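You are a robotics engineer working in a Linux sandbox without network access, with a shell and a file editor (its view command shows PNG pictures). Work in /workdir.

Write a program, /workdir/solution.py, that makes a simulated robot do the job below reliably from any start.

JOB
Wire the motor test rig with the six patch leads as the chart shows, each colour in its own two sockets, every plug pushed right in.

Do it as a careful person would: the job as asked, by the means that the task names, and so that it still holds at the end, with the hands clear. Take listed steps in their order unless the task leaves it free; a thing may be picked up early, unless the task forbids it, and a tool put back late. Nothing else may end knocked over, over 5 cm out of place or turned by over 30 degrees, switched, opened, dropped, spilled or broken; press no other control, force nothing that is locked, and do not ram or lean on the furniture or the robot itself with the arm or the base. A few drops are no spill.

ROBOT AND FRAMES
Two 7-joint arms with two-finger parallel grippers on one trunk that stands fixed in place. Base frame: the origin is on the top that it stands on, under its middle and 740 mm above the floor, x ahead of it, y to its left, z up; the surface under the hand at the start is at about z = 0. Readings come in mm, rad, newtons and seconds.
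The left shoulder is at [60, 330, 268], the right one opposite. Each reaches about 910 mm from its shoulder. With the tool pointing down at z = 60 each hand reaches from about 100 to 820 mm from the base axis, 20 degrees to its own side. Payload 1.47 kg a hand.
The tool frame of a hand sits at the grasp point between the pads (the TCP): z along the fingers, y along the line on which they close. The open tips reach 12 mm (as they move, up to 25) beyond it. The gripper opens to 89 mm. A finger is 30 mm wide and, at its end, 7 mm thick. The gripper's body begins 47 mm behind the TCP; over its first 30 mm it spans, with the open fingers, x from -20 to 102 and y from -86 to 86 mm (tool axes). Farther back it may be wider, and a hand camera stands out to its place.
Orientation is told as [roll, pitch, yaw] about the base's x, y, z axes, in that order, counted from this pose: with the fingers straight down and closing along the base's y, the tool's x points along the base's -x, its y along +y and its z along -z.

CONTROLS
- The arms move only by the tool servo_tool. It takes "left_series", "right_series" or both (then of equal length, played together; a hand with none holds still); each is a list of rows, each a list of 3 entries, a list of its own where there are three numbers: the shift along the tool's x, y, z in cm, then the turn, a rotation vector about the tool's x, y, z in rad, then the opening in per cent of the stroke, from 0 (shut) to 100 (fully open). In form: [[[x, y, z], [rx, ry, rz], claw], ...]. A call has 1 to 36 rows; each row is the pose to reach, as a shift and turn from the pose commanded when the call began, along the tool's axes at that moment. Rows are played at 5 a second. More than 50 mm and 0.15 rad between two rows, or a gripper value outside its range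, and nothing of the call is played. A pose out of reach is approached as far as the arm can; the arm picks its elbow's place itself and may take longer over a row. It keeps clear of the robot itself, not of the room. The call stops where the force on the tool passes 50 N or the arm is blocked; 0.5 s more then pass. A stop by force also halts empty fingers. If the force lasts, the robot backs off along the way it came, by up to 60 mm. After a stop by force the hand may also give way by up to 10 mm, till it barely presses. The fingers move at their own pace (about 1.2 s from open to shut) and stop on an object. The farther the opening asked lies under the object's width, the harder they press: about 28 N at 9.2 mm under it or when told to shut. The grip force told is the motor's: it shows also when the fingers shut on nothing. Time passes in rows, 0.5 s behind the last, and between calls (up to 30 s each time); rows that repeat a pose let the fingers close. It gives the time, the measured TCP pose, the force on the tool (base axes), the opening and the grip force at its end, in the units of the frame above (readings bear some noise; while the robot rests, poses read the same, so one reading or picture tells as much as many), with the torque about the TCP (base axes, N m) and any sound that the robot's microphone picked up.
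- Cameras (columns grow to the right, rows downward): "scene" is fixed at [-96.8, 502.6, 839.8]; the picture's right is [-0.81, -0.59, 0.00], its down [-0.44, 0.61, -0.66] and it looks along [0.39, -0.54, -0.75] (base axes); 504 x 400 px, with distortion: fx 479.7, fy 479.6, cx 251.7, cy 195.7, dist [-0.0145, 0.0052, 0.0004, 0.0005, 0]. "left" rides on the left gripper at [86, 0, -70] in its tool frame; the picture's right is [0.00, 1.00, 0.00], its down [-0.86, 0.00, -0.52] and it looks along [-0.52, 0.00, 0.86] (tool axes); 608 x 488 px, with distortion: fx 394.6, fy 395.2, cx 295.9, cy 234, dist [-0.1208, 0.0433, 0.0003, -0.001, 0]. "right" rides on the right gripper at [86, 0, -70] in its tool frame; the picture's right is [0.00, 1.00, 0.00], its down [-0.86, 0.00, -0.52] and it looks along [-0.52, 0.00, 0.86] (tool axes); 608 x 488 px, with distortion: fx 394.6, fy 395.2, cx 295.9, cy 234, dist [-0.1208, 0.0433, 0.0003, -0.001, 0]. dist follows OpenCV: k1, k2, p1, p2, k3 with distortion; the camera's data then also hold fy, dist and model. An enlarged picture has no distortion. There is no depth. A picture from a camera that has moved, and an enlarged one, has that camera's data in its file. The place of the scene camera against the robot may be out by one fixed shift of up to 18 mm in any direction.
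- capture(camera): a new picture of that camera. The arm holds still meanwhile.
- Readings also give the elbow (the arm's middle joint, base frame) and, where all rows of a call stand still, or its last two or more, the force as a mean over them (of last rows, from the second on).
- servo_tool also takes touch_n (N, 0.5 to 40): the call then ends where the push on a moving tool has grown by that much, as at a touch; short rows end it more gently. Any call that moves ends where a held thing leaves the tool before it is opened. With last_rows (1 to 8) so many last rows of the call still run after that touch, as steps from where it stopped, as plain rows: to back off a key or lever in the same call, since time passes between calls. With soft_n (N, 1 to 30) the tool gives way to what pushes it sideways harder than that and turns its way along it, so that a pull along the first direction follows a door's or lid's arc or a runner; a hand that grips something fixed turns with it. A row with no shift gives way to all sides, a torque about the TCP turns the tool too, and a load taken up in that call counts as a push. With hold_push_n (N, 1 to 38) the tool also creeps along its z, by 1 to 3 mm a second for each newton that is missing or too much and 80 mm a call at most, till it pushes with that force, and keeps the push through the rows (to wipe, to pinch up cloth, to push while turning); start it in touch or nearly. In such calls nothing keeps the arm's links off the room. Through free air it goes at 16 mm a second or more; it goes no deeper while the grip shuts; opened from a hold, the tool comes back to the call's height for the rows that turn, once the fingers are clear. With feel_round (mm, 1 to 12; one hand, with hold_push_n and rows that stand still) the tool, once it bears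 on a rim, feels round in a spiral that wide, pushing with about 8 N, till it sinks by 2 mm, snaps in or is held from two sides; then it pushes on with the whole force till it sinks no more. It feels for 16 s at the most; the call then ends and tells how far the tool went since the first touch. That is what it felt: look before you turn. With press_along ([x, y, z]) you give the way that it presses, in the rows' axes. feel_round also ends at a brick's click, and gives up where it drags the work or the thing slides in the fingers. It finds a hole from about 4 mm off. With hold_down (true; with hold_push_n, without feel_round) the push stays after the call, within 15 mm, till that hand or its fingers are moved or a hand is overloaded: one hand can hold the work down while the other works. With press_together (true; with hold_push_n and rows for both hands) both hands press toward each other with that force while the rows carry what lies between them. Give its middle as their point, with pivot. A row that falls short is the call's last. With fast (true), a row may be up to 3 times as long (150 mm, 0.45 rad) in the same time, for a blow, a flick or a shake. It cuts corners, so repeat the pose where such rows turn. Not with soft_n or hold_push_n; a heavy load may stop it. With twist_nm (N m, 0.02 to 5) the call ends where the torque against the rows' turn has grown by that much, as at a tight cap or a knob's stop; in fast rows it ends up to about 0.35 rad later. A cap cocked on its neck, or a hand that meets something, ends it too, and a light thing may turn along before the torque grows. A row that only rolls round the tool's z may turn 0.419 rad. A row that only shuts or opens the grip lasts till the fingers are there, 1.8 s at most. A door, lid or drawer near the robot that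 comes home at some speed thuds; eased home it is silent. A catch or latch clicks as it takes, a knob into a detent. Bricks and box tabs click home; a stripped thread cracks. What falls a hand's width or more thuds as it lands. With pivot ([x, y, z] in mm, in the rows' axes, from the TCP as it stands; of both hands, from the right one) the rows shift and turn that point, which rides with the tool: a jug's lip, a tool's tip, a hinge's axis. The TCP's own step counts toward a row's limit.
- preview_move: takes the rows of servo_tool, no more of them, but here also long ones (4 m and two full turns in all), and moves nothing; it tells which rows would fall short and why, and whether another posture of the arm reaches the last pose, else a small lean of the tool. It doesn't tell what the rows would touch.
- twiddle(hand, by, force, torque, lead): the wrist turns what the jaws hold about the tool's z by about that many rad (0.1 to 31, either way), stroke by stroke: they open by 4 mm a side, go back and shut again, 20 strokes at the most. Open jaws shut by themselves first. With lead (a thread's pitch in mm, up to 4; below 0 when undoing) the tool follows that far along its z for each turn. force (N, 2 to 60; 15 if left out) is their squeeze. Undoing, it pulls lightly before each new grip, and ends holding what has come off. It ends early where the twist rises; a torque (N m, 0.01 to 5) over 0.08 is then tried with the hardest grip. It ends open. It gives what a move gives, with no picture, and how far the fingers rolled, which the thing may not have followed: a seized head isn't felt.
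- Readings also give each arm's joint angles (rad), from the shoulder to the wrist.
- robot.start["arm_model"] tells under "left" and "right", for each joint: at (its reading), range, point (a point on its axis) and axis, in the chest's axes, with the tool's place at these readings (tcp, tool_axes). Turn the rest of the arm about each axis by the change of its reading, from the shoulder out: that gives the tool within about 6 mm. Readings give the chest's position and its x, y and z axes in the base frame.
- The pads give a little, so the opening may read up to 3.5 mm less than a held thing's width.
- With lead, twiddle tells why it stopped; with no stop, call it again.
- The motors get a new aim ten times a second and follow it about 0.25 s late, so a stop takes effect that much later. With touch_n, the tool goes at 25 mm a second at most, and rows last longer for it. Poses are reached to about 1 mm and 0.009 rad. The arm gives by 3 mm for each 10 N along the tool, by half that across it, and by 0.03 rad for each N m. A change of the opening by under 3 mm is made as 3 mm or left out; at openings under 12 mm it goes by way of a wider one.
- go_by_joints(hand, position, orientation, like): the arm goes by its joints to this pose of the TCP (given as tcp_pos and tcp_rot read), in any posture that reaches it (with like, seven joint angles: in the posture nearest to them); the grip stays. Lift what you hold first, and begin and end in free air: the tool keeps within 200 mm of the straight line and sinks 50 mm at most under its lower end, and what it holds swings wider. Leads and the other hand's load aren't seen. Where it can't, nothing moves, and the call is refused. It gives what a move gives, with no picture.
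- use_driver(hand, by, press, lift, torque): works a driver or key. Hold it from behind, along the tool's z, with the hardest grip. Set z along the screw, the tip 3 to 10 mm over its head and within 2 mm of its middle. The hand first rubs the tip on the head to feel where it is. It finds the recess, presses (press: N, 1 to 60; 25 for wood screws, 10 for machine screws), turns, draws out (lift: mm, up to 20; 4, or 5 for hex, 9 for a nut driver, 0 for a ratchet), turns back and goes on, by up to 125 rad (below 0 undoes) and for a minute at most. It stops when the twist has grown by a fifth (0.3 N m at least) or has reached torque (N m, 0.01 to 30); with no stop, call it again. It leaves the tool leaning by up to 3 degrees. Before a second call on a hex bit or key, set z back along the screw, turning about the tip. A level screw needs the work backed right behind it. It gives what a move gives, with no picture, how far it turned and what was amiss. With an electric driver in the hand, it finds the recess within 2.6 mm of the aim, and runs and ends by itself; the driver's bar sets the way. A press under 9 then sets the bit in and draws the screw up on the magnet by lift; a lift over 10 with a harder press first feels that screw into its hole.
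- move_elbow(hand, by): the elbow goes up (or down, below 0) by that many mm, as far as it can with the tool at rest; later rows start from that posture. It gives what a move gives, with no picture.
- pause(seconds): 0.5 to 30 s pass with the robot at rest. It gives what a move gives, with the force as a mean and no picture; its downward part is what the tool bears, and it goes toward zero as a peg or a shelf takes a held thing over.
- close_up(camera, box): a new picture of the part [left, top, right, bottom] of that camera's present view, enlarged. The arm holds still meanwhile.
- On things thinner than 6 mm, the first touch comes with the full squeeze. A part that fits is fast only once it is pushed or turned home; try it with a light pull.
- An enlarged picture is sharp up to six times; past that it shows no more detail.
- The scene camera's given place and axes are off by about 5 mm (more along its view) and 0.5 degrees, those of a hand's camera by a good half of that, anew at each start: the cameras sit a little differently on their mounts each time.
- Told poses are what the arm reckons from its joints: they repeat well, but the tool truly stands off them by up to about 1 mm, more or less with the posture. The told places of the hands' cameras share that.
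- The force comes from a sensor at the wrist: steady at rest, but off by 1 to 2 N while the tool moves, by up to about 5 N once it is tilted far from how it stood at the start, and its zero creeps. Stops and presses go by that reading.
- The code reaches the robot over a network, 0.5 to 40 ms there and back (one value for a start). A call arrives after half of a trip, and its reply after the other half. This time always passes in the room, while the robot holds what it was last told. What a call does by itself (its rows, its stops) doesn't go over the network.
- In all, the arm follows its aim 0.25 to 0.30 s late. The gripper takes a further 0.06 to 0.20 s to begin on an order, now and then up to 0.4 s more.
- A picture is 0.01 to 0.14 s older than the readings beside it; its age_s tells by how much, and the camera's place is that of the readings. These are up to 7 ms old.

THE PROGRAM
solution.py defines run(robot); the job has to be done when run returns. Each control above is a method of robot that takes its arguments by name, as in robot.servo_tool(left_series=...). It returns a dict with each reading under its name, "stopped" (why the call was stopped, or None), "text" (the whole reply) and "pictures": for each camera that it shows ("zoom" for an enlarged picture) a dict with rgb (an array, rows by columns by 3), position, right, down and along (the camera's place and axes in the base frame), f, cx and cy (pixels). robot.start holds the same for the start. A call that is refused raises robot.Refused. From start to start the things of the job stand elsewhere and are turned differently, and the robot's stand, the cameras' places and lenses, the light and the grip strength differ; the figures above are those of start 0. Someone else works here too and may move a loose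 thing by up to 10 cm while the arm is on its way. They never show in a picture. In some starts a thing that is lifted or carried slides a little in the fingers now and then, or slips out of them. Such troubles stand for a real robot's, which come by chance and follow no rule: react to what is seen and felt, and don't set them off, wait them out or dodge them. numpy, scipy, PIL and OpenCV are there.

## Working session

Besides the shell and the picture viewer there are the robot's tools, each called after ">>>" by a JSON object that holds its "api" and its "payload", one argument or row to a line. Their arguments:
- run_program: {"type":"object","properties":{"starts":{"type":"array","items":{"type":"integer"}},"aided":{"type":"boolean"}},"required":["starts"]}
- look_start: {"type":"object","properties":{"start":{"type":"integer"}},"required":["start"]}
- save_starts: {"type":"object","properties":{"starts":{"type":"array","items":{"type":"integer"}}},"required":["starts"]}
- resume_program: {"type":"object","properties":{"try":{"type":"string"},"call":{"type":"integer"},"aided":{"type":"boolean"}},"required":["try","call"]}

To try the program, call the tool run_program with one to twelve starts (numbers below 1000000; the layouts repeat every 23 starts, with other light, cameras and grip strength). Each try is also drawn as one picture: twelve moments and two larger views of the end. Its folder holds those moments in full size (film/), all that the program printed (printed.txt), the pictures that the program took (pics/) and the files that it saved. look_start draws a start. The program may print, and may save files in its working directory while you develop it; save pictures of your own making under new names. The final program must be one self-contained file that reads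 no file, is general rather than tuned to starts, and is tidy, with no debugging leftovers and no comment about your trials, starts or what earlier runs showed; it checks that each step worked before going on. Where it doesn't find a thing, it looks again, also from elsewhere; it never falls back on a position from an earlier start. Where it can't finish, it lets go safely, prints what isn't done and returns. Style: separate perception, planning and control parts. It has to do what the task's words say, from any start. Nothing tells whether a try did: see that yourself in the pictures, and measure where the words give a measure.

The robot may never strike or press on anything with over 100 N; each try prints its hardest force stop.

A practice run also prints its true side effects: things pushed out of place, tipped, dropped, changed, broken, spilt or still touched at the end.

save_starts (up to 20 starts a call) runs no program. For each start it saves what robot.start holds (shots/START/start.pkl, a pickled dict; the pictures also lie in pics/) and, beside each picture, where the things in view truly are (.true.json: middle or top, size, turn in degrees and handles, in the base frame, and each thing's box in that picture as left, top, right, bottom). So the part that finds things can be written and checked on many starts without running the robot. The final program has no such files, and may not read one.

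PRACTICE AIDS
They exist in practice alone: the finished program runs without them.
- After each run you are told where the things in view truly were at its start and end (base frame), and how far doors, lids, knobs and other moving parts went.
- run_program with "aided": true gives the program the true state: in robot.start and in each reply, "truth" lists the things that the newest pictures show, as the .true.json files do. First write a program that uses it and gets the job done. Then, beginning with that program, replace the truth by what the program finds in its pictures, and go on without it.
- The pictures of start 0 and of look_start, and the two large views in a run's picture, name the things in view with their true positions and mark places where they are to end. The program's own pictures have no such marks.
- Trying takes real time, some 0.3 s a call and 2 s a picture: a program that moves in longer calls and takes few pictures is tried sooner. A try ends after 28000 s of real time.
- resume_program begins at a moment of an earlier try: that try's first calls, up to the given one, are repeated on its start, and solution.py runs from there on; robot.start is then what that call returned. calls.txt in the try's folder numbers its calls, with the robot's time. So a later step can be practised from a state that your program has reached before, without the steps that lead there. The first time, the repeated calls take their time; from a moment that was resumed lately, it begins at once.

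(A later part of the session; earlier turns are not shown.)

View /workdir/view/a.png

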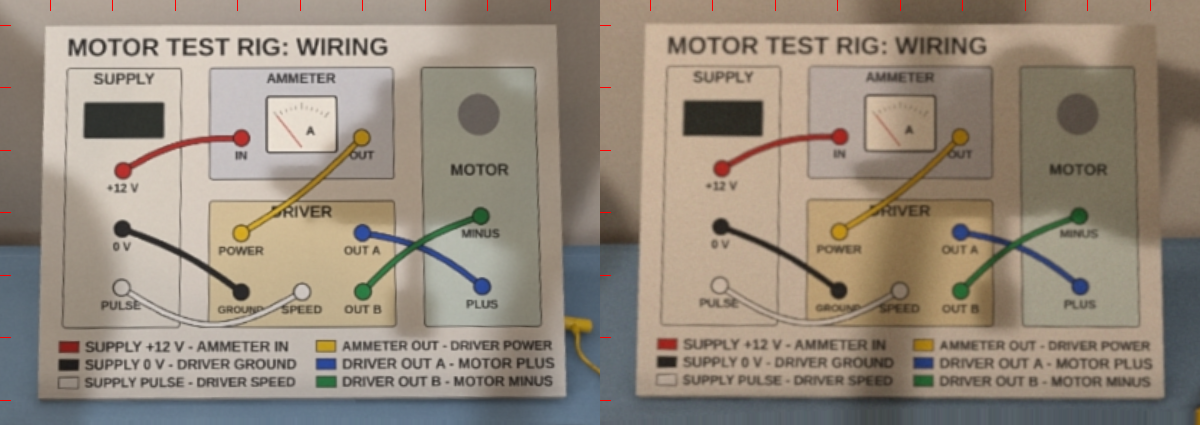

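```bash
cd /workdir; ls -la . src dev; wc -l src/*.py
```

```text
.:
total 100
drwxr-xr-x 10 agent agent  4096 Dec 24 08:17 .
drwxr-xr-x 22 root  root   4096 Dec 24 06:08 ..
drwxr-xr-x  2 agent agent  4096 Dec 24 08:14 __pycache__
drwxr-xr-x  2 agent agent  4096 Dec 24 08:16 dev
drwxr-xr-x  2 agent agent  4096 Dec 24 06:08 pics
drwxr-xr-x 36 agent agent  4096 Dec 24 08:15 runs
drwxr-xr-x 25 agent agent  4096 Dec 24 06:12 shots
-rw-r--r--  1 agent agent 52406 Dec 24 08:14 solution.py
drwxr-xr-x  2 agent agent  4096 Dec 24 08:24 src
drwxr-xr-x  3 agent agent  4096 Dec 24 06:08 start0
drwxr-xr-x  2 agent agent  4096 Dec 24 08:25 view

dev:
total 27980
drwxr-xr-x  2 agent agent     4096 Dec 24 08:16 .
drwxr-xr-x 10 agent agent     4096 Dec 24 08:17 ..
-rw-r--r--  1 agent agent     2894 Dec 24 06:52 base.py
-rw-r--r--  1 agent agent 28516728 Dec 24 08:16 cal9.pkl
-rw-r--r--  1 agent agent     2329 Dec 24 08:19 dbg.py
-rw-r--r--  1 agent agent     1024 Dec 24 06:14 e1.py
-rw-r--r--  1 agent agent     2330 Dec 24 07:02 e10.py
-rw-r--r--  1 agent agent      336 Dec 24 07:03 e11.py
-rw-r--r--  1 agent agent     1508 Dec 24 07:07 e12.py
-rw-r--r--  1 agent agent     1900 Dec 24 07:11 e13.py
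-rw-r--r--  1 agent agent     1338 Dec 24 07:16 e14.py
-rw-r--r--  1 agent agent     1405 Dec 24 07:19 e15.py
-rw-r--r--  1 agent agent      974 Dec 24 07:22 e16.py
-rw-r--r--  1 agent agent     1507 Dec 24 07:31 e17.py
-rw-r--r--  1 agent agent     1429 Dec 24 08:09 e18.py
-rw-r--r--  1 agent agent      501 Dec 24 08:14 e19.py
-rw-r--r--  1 agent agent     1264 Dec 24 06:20 e2.py
-rw-r--r--  1 agent agent     1041 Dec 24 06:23 e3.py
-rw-r--r--  1 agent agent     1590 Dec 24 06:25 e4.py
-rw-r--r--  1 agent agent     1803 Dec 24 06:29 e5.py
-rw-r--r--  1 agent agent      764 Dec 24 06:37 e6.py
-rw-r--r--  1 agent agent     1057 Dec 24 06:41 e7.py
-rw-r--r--  1 agent agent      932 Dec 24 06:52 e8.py
-rw-r--r--  1 agent agent      867 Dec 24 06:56 e9.py
-rw-r--r--  1 agent agent     1353 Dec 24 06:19 kin.py
-rwxr-xr-x  1 agent agent      117 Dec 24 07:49 mk.sh
-rw-r--r--  1 agent agent      784 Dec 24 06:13 mont.py
-rw-r--r--  1 agent agent      870 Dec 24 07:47 old_fit_held.py
-rw-r--r--  1 agent agent     1167 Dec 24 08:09 rec.py
-rw-r--r--  1 agent agent     1410 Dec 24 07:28 rigs.pkl
-rw-r--r--  1 agent agent      893 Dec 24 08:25 t.py
-rw-r--r--  1 agent agent      566 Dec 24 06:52 x.py
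-rw-r--r--  1 agent agent     1892 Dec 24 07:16 y.py

src:
total 84
drwxr-xr-x  2 agent agent  4096 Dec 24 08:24 .
drwxr-xr-x 10 agent agent  4096 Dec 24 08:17 ..
-rw-r--r--  1 agent agent  3803 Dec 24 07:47 a_head.py
-rw-r--r--  1 agent agent  2228 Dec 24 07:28 a_station.py
-rw-r--r--  1 agent agent  2150 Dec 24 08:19 b_view.py
-rw-r--r--  1 agent agent  7153 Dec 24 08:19 c_rig.py
-rw-r--r--  1 agent agent  1220 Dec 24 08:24 c_schart.py
-rw-r--r--  1 agent agent 11881 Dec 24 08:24 d_plug.py
-rw-r--r--  1 agent agent  6518 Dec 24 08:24 e_leads.py
-rw-r--r--  1 agent agent 11726 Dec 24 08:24 g_arm.py
-rw-r--r--  1 agent agent  4160 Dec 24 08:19 h_moves.py
-rw-r--r--  1 agent agent  5439 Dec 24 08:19 k_control.py
-rw-r--r--  1 agent agent  4040 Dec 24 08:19 l_cell.py
  110 src/a_head.py
   50 src/a_station.py
   52 src/b_view.py
  137 src/c_rig.py
   28 src/c_schart.py
  213 src/d_plug.py
  129 src/e_leads.py
  190 src/g_arm.py
   86 src/h_moves.py
  106 src/k_control.py
   91 src/l_cell.py
 1192 total
```

```bash
cd /workdir; cat src/a_head.py src/a_station.py src/b_view.py src/c_rig.py src/c_schart.py
```

```text
import itertools

import cv2
import numpy as np
from scipy import ndimage
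from scipy.optimize import least_squares
from scipy.spatial import cKDTree
from scipy.spatial.transform import Rotation

# ======================================================================
# Geometry helpers
# ======================================================================

HANDS = ("left", "right")
UP = np.array([0.0, 0.0, 1.0])
TOOL_DOWN = np.diag([-1.0, 1.0, -1.0])


def other_hand(hand):
    return HANDS[hand == "left"]


def unit(v):
    v = np.asarray(v, float)
    return v / (np.linalg.norm(v, axis=-1, keepdims=True) + 1e-12)


def turn(rotvec):
    return Rotation.from_rotvec(rotvec).as_matrix()


def turn_between(a, b):
    """Rotation vector, in the axes of frame a, that takes frame a to frame b."""
    return Rotation.from_matrix(a.swapaxes(-1, -2) @ b).as_rotvec()


def frames_of(poses):
    """Tool frames of poses; a pose is x, y, z, roll, pitch, yaw."""
    angles = np.asarray(poses, float)[..., 3:]
    return Rotation.from_euler("xyz", angles.reshape(-1, 3)).as_matrix().reshape(angles.shape + (3,)) @ TOOL_DOWN


def pose_of(position, frame):
    return np.concatenate([position, Rotation.from_matrix(frame @ TOOL_DOWN).as_euler("xyz")], -1)


def carried(poses, points):
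    """Where points that are given in the tool's axes are at each pose."""
    return np.asarray(points, float) @ frames_of(poses).swapaxes(-1, -2) + np.asarray(poses)[..., None, :3]


def pose_with(point, place, angles):
    """The pose of these angles that brings a point of the tool to a place."""
    place, angles = np.broadcast_arrays(np.asarray(place, float), np.asarray(angles, float))
    return np.concatenate([place - frames_of(np.concatenate([place, angles], -1)) @ point, angles], -1)


def shifted(pose, shift):
    return pose + np.concatenate([shift, np.zeros_like(shift)], -1)


def raised(pose, height):
    return shifted(pose, np.asarray(height, float)[..., None] * UP)


def straight_route(start, goal, step, turn_step=0.12):
    """Evenly spaced poses after `start` up to `goal`, along a straight line and the shortest turn."""
    frame = frames_of(start)
    shift, spin = goal[:3] - start[:3], turn_between(frame, frames_of(goal))
    count = int(np.ceil(max(np.linalg.norm(shift) / step, np.linalg.norm(spin) / turn_step, 1e-6)))
    shares = np.arange(1, count + 1)[:, None] / count
    return pose_of(start[:3] + shares * shift, frame @ turn(shares * spin))


def heading(v):
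    return np.arctan2(v[..., 1], v[..., 0])


def level(angle):
    return np.stack([np.cos(angle), np.sin(angle), 0.0 * angle], -1)


def wrap(angle):
    return (angle + np.pi) % (2 * np.pi) - np.pi


def lifted(xy, z):
    xy = np.asarray(xy, float)[..., :2]
    return np.concatenate([xy, np.broadcast_to(np.asarray(z, float)[..., None], xy.shape[:-1] + (1,))], -1)


def grid(*ticks):
    """All combinations of the ticks, one to a row."""
    return np.stack(np.meshgrid(*ticks, indexing="ij"), -1).reshape(-1, len(ticks)).astype(float)


def sample(image, uv):
    """Bilinear values of an image at pixel places of any shape."""
    flat = np.asarray(uv, np.float32).reshape(-1, 2)
    width = 1024
    padded = np.zeros((-(-len(flat) // width) * width, 2), np.float32)
    padded[:len(flat)] = flat
    out = cv2.remap(image, padded.reshape(-1, width, 2), None, cv2.INTER_LINEAR, borderMode=cv2.BORDER_REPLICATE)
    return out.reshape((-1,) + image.shape[2:])[:len(flat)].reshape(np.shape(uv)[:-1] + image.shape[2:])


def corner_distance(a, b, c):
    """Signed distance from a solid, given the signed distances from three of its faces."""
    outside = np.sqrt(np.maximum(a, 0) ** 2 + np.maximum(b, 0) ** 2 + np.maximum(c, 0) ** 2)
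    return outside + np.minimum(np.maximum(np.maximum(a, b), c), 0)

# ======================================================================
# The workstation, in the rig's own frame (origin on the table under the rig's middle)
# ======================================================================

PANEL_Z, RACK_Z, BOARD_Z = 42.0, 20.0, 10.0
SOCKETS = {
    "PULSE": (-78, 154), "0 V": (-28, 154), "+12 V": (22, 154),
    "GROUND": (-82, 52), "SPEED": (-82, 0), "OUT B": (-82, -52), "POWER": (-32, 52), "OUT A": (-32, -52),
    "IN": (50, 52), "OUT": (50, -52), "PLUS": (-78, -154), "MINUS": (-18, -154),
}
SOCKET_POINTS = lifted(np.array(list(SOCKETS.values())), PANEL_Z)
RING_RADIUS = 7.5

# Blocks that stand on the table: x from, x to, y from, y to, height.
MODULES = [(-111, 111, 105, 203, PANEL_Z), (-111, -5, -79, 79, PANEL_Z),
           (14, 111, -79, 79, PANEL_Z), (-111, 111, -203, -105, PANEL_Z)]
RACKS = [(-124, 124, 242, 366, RACK_Z), (-124, 124, -366, -242, RACK_Z)]
BOARD = (-120, 120, -213, 213, BOARD_Z)
MOTOR = (53, 89, -188, -118, 78)
TRAY = (-135, 145, 400, 600, 26)
NEIGHBOURS = [(-150, 160, 600, 1500, 90), (160, 420, 380, 1500, 270)]
SURFACES = np.array(MODULES + RACKS + [BOARD, MOTOR], float)
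BLOCKS = np.array(MODULES + RACKS + [BOARD, MOTOR, TRAY] + NEIGHBOURS, float)
SIDE_WALL_Y, BACK_WALL_X = -520.0, 410.0


def within(block, xy, margin=0.0):
    return ((xy[..., 0] > block[0] - margin) & (xy[..., 0] < block[1] + margin)
            & (xy[..., 1] > block[2] - margin) & (xy[..., 1] < block[3] + margin))


class Rig:
    """Where the rig stands in the base frame."""

    def __init__(self, x, y, yaw):
        self.place = np.array([x, y, yaw], float)
        self.origin, self.axes = np.array([x, y, 0.0]), turn(yaw * UP)
        self.sockets = dict(zip(SOCKETS, self.to_base(SOCKET_POINTS)))

    def to_base(self, points):
        return np.asarray(points, float) @ self.axes.T + self.origin

    def to_local(self, points):
        return (np.asarray(points, float) - self.origin) @ self.axes

    def height(self, points, margin=0.0):
        """Height of the highest surface within `margin` of each point."""
        local = self.to_local(lifted(points, 0.0))
        return np.max([within(block, local, margin) * block[4] for block in SURFACES], 0)

# ======================================================================
# Perception: pictures
# ======================================================================

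def told_place(picture):
    axes = np.column_stack([picture["right"], picture["down"], picture["along"]])
    return np.asarray(picture["position"], float), Rotation.from_matrix(axes).as_matrix()


class View:
    """A picture with its camera; `place` is the camera's position and axes where they are known better than told."""

    def __init__(self, picture, place=None):
        self.rgb = picture["rgb"]
        self.size = np.array(self.rgb.shape[1::-1])
        self.focal = np.array([picture["f"], picture.get("fy", picture["f"])])
        self.centre = np.array([picture["cx"], picture["cy"]])
        self.dist = picture.get("dist")
        self.position, self.axes = place or told_place(picture)

    def _distort(self, xy):
        if self.dist is None:
            return xy
        k1, k2, p1, p2, k3 = self.dist
        x, y = xy[..., 0], xy[..., 1]
        r2 = np.minimum(x * x + y * y, 2.0)
        gain = 1 + r2 * (k1 + r2 * (k2 + r2 * k3))
        return np.stack([x * gain + 2 * p1 * x * y + p2 * (r2 + 2 * x * x),
                         y * gain + p1 * (r2 + 2 * y * y) + 2 * p2 * x * y], -1)

    def project(self, points):
        local = (np.asarray(points, float) - self.position) @ self.axes
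        return self._distort(local[..., :2] / np.maximum(local[..., 2:], 1.0)) * self.focal + self.centre

    def rays(self, uv):
        seen = (np.asarray(uv, float) - self.centre) / self.focal
        xy = seen.copy()
        for _ in range(0 if self.dist is None else 8):
            xy += seen - self._distort(xy)
        return unit(lifted(xy, 1.0) @ self.axes.T)

    def on_plane(self, uv, z):
        rays = self.rays(uv)
        return self.position + rays * ((z - self.position[2]) / rays[..., 2])[..., None]

    def contains(self, uv, margin=0.0):
        return np.all((uv >= margin) & (uv <= self.size - 1 - margin), -1)

    def px_per_mm(self, point):
        return self.focal[0] / ((np.asarray(point) - self.position) @ self.axes[:, 2])


# ======================================================================
# Perception: the rig's place, and what the arms and their cameras are off by
# ======================================================================

def plan_view(view, low, high, z, px_per_mm):
    """The picture redrawn on a level plane (rows along x, columns along y), and where it shows anything."""
    xs, ys = (np.arange(low[i], high[i], 1 / px_per_mm) for i in range(2))
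    points = lifted(np.stack(np.meshgrid(xs, ys, indexing="ij"), -1), z)
    uv = view.project(points)
    ahead = unit(points - view.position) @ view.axes[:, 2] > 0.6
    return sample(view.rgb, uv), view.contains(uv, 1) & ahead


def sigmoid(x):
    return 1 / (1 + np.exp(-np.clip(x, -30, 30)))


def locate_rig(views):
    """The rig's rough place, from the pattern of bench, wood and panels; and its lead over any other place."""
    low, high, scale = np.array([-100.0, -1000.0]), np.array([800.0, 900.0]), 0.25
    evidence = {z: 0.0 for z in (0.0, RACK_Z, PANEL_Z)}
    for view in views:
        log = np.log(view.rgb.reshape(-1, 3) + 8.0)
        brightest = log[log.sum(1) >= np.percentile(log.sum(1), 92)]
        neutral = np.median(brightest[:, 2] - brightest[:, 0])
        for z in evidence:
            rgb, shown = plan_view(view, low, high, z, scale)
            log = np.log(rgb + 8.0)
            blueness = log[..., 2] - log[..., 0] - neutral
            bench, wood = sigmoid((blueness - 0.25) / 0.05), sigmoid((-blueness - 0.42) / 0.05)
            evidence[z] = evidence[z] + np.dstack([bench, wood]) * shown[..., None]

    cells = np.stack(np.meshgrid(np.arange(-180, 181, 1 / scale), np.arange(-420, 421, 1 / scale), indexing="ij"), -1)
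    results = []
    for yaw in np.radians(np.arange(-12, 13, 3)):
        local = cells @ turn(yaw * UP)[:2, :2]
        panels, racks = (np.any([within(b, local) for b in blocks], 0) for blocks in (MODULES, RACKS))
        bench = ~(racks | within(BOARD, local)) & (local[..., 0] < 160) & (np.abs(local[..., 1]) < 400)
        weights = {0.0: bench[..., None] * [0.5, -0.5], RACK_Z: racks[..., None] * [-1.0, 1.0],
                   PANEL_Z: panels[..., None] * [-1.0, -0.5]}
        total = sum(cv2.filter2D(evidence[z].astype(np.float32)[..., k], -1, weights[z][..., k].astype(np.float32),
                                 borderType=cv2.BORDER_CONSTANT) for z in evidence for k in range(2))
        results.append((yaw, total))
    yaw, total = max(results, key=lambda r: r[1].max())
    peak = np.array(np.unravel_index(total.argmax(), total.shape))
    far = np.linalg.norm(np.moveaxis(np.indices(total.shape), 0, -1) - peak, axis=-1) > 60 * scale
    return Rig(*(low + peak / scale), yaw), total.max() / max(total[far].max(), 1.0)


def ring_kernel(inner, outer, px_per_mm):
    half = int(np.ceil(outer * px_per_mm)) + 1
    radius = np.hypot(*np.mgrid[-half:half + 1, -half:half + 1])
    kernel = np.clip(outer * px_per_mm - radius + 0.5, 0, 1) * np.clip(radius - inner * px_per_mm + 0.5, 0, 1)
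    return (kernel / kernel.sum()).astype(np.float32)


def ring_likeness(rgb, px_per_mm):
    """How well each place of a plan view matches a socket: a dark ring on the panel, with a dark hole."""
    log = np.log(rgb.mean(-1).astype(np.float32) + 20)
    panel, ring = (ring_kernel(*radii, px_per_mm) for radii in ((8.0, 9.5), (6.2, 7.4)))
    sectors = []
    for angle in np.arange(6) * np.pi / 3:
        means = []
        for kernel in (panel, ring):
            half = len(kernel) // 2
            rows, columns = np.mgrid[-half:half + 1, -half:half + 1]
            part = kernel * np.maximum(np.cos(np.arctan2(columns, rows) - angle), 0) ** 4
            means.append(cv2.filter2D(log, -1, (part / part.sum()).astype(np.float32)))
        sectors.append(means[0] - means[1])
    metal, hole = (cv2.filter2D(log, -1, ring_kernel(*radii, px_per_mm)) for radii in ((3.2, 5.2), (-1, 2.0)))
    return np.min(sectors, 0) + 0.3 * np.clip(metal - hole, -0.5, 0.5)


def sight_sockets(view, rig):
    """The pixel places of the empty sockets that the view shows, by socket number."""
    scale, search = 2.0, 30
    low = rig.origin[:2] - [150, 230]
    rgb, shown = plan_view(view, low, low + [300, 460], PANEL_Z, scale)
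    likeness = ring_likeness(rgb, scale) * ndimage.binary_erosion(shown, iterations=int(10 * scale))
    spread = cv2.GaussianBlur(cv2.dilate(np.clip(likeness, 0, 0.3), np.ones((7, 7), np.uint8)), (0, 0), 2)
    reach = int(search * scale)

    def pattern(yaw):
        places = Rig(*rig.place[:2], rig.place[2] + yaw).to_base(SOCKET_POINTS)[:, :2]
        cells = np.round((places - low) * scale).astype(int)
        total = sum(spread[r - reach:r + reach + 1, c - reach:c + reach + 1] for r, c in cells)
        return total.max(), cells + np.unravel_index(total.argmax(), total.shape) - reach

    _, cells = max((pattern(yaw) for yaw in np.radians(np.arange(-5, 6))), key=lambda p: p[0])
    sightings = {}
    for number, cell in enumerate(cells):
        window = likeness[cell[0] - 8:cell[0] + 9, cell[1] - 8:cell[1] + 9]
        if window.shape == (17, 17) and window.max() > 0.2:
            peak = ndimage.center_of_mass(np.maximum(window - 0.6 * window.max(), 0))
            sightings[number] = view.project(lifted(low + (cell - 8 + peak) / scale, PANEL_Z))
    return sightings


class Calibration:
    """What an arm's readings are off by: its camera's shift and turn on the mount, and its joints' offsets."""

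    SPREAD = np.array([3.0] * 3 + [0.004] * 3 + [0.003] * 7)

    def __init__(self, kinematics, errors=np.zeros(13)):
        self.kinematics, self.errors = kinematics, errors

    def _true(self, position, axes, joints):
        tcp, tool, _, _ = self.kinematics.forward(np.array([joints, joints + self.errors[6:]]))
        twist = tool[1] @ tool[0].T
        return tcp[1] + twist @ (position - tcp[0]), twist @ axes

    def pose(self, told, joints):
        return pose_of(*self._true(told[:3], frames_of(told), joints))

    def view(self, picture, joints):
        position, axes = self._true(*told_place(picture), joints)
        return View(picture, (position + axes @ self.errors[:3], axes @ turn(self.errors[3:6])))


def calibrate(looks, rig, kinematics):
    """The rig's place, both arms' calibrations and the misfit in pixels, from (hand, joints, picture, sightings)."""
    spread = np.tile(Calibration.SPREAD, 2)

    def unpack(values):
        errors = values[3:].reshape(2, -1)
        return Rig(*values[:3]), {hand: Calibration(kinematics[hand], e) for hand, e in zip(HANDS, errors)}

    def misfit(values):
        trial, calibrations = unpack(values)
        sockets = trial.to_base(SOCKET_POINTS)
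        gaps = [calibrations[hand].view(picture, joints).project(sockets[list(seen)]) - list(seen.values())
                for hand, joints, picture, seen in looks]
        return np.r_[np.concatenate(gaps).ravel() / 0.35, values[3:] / spread]

    fit = least_squares(misfit, np.r_[rig.place, 0 * spread], loss="soft_l1", x_scale=np.r_[3, 3, 0.01, spread])
    return *unpack(fit.x), 0.35 * float(np.percentile(np.abs(fit.fun[:-len(spread)]), 80))

# ======================================================================
# Perception: the chart
# ======================================================================

CHART_LEAN, CHART_HEIGHT = np.radians(27.0), 265.0


class Chart:
    """The leaning board; `foot` is the middle of its lower edge and `yaw` the way that it leans."""

    def __init__(self, foot, yaw, half_width=210.0):
        self.foot, self.yaw, self.half_width = np.asarray(foot, float), yaw, half_width
        self.left = level(yaw + np.pi / 2)
        self.upward = np.sin(CHART_LEAN) * level(yaw) + np.cos(CHART_LEAN) * UP
        self.facing = np.cross(self.upward, self.left)

    def distance(self, points):
        offset = points - self.foot
        return corner_distance(offset @ self.facing, np.abs(offset @ self.left) - self.half_width,
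                               offset[..., 2] - CHART_HEIGHT)

    def hides(self, eye, point):
        before, behind = (np.array([eye, point]) - self.foot) @ self.facing
        if before * behind > 0:
            return False
        offset = eye + (point - eye) * before / (before - behind) - self.foot
        return abs(offset @ self.left) < self.half_width and offset[2] < CHART_HEIGHT
```

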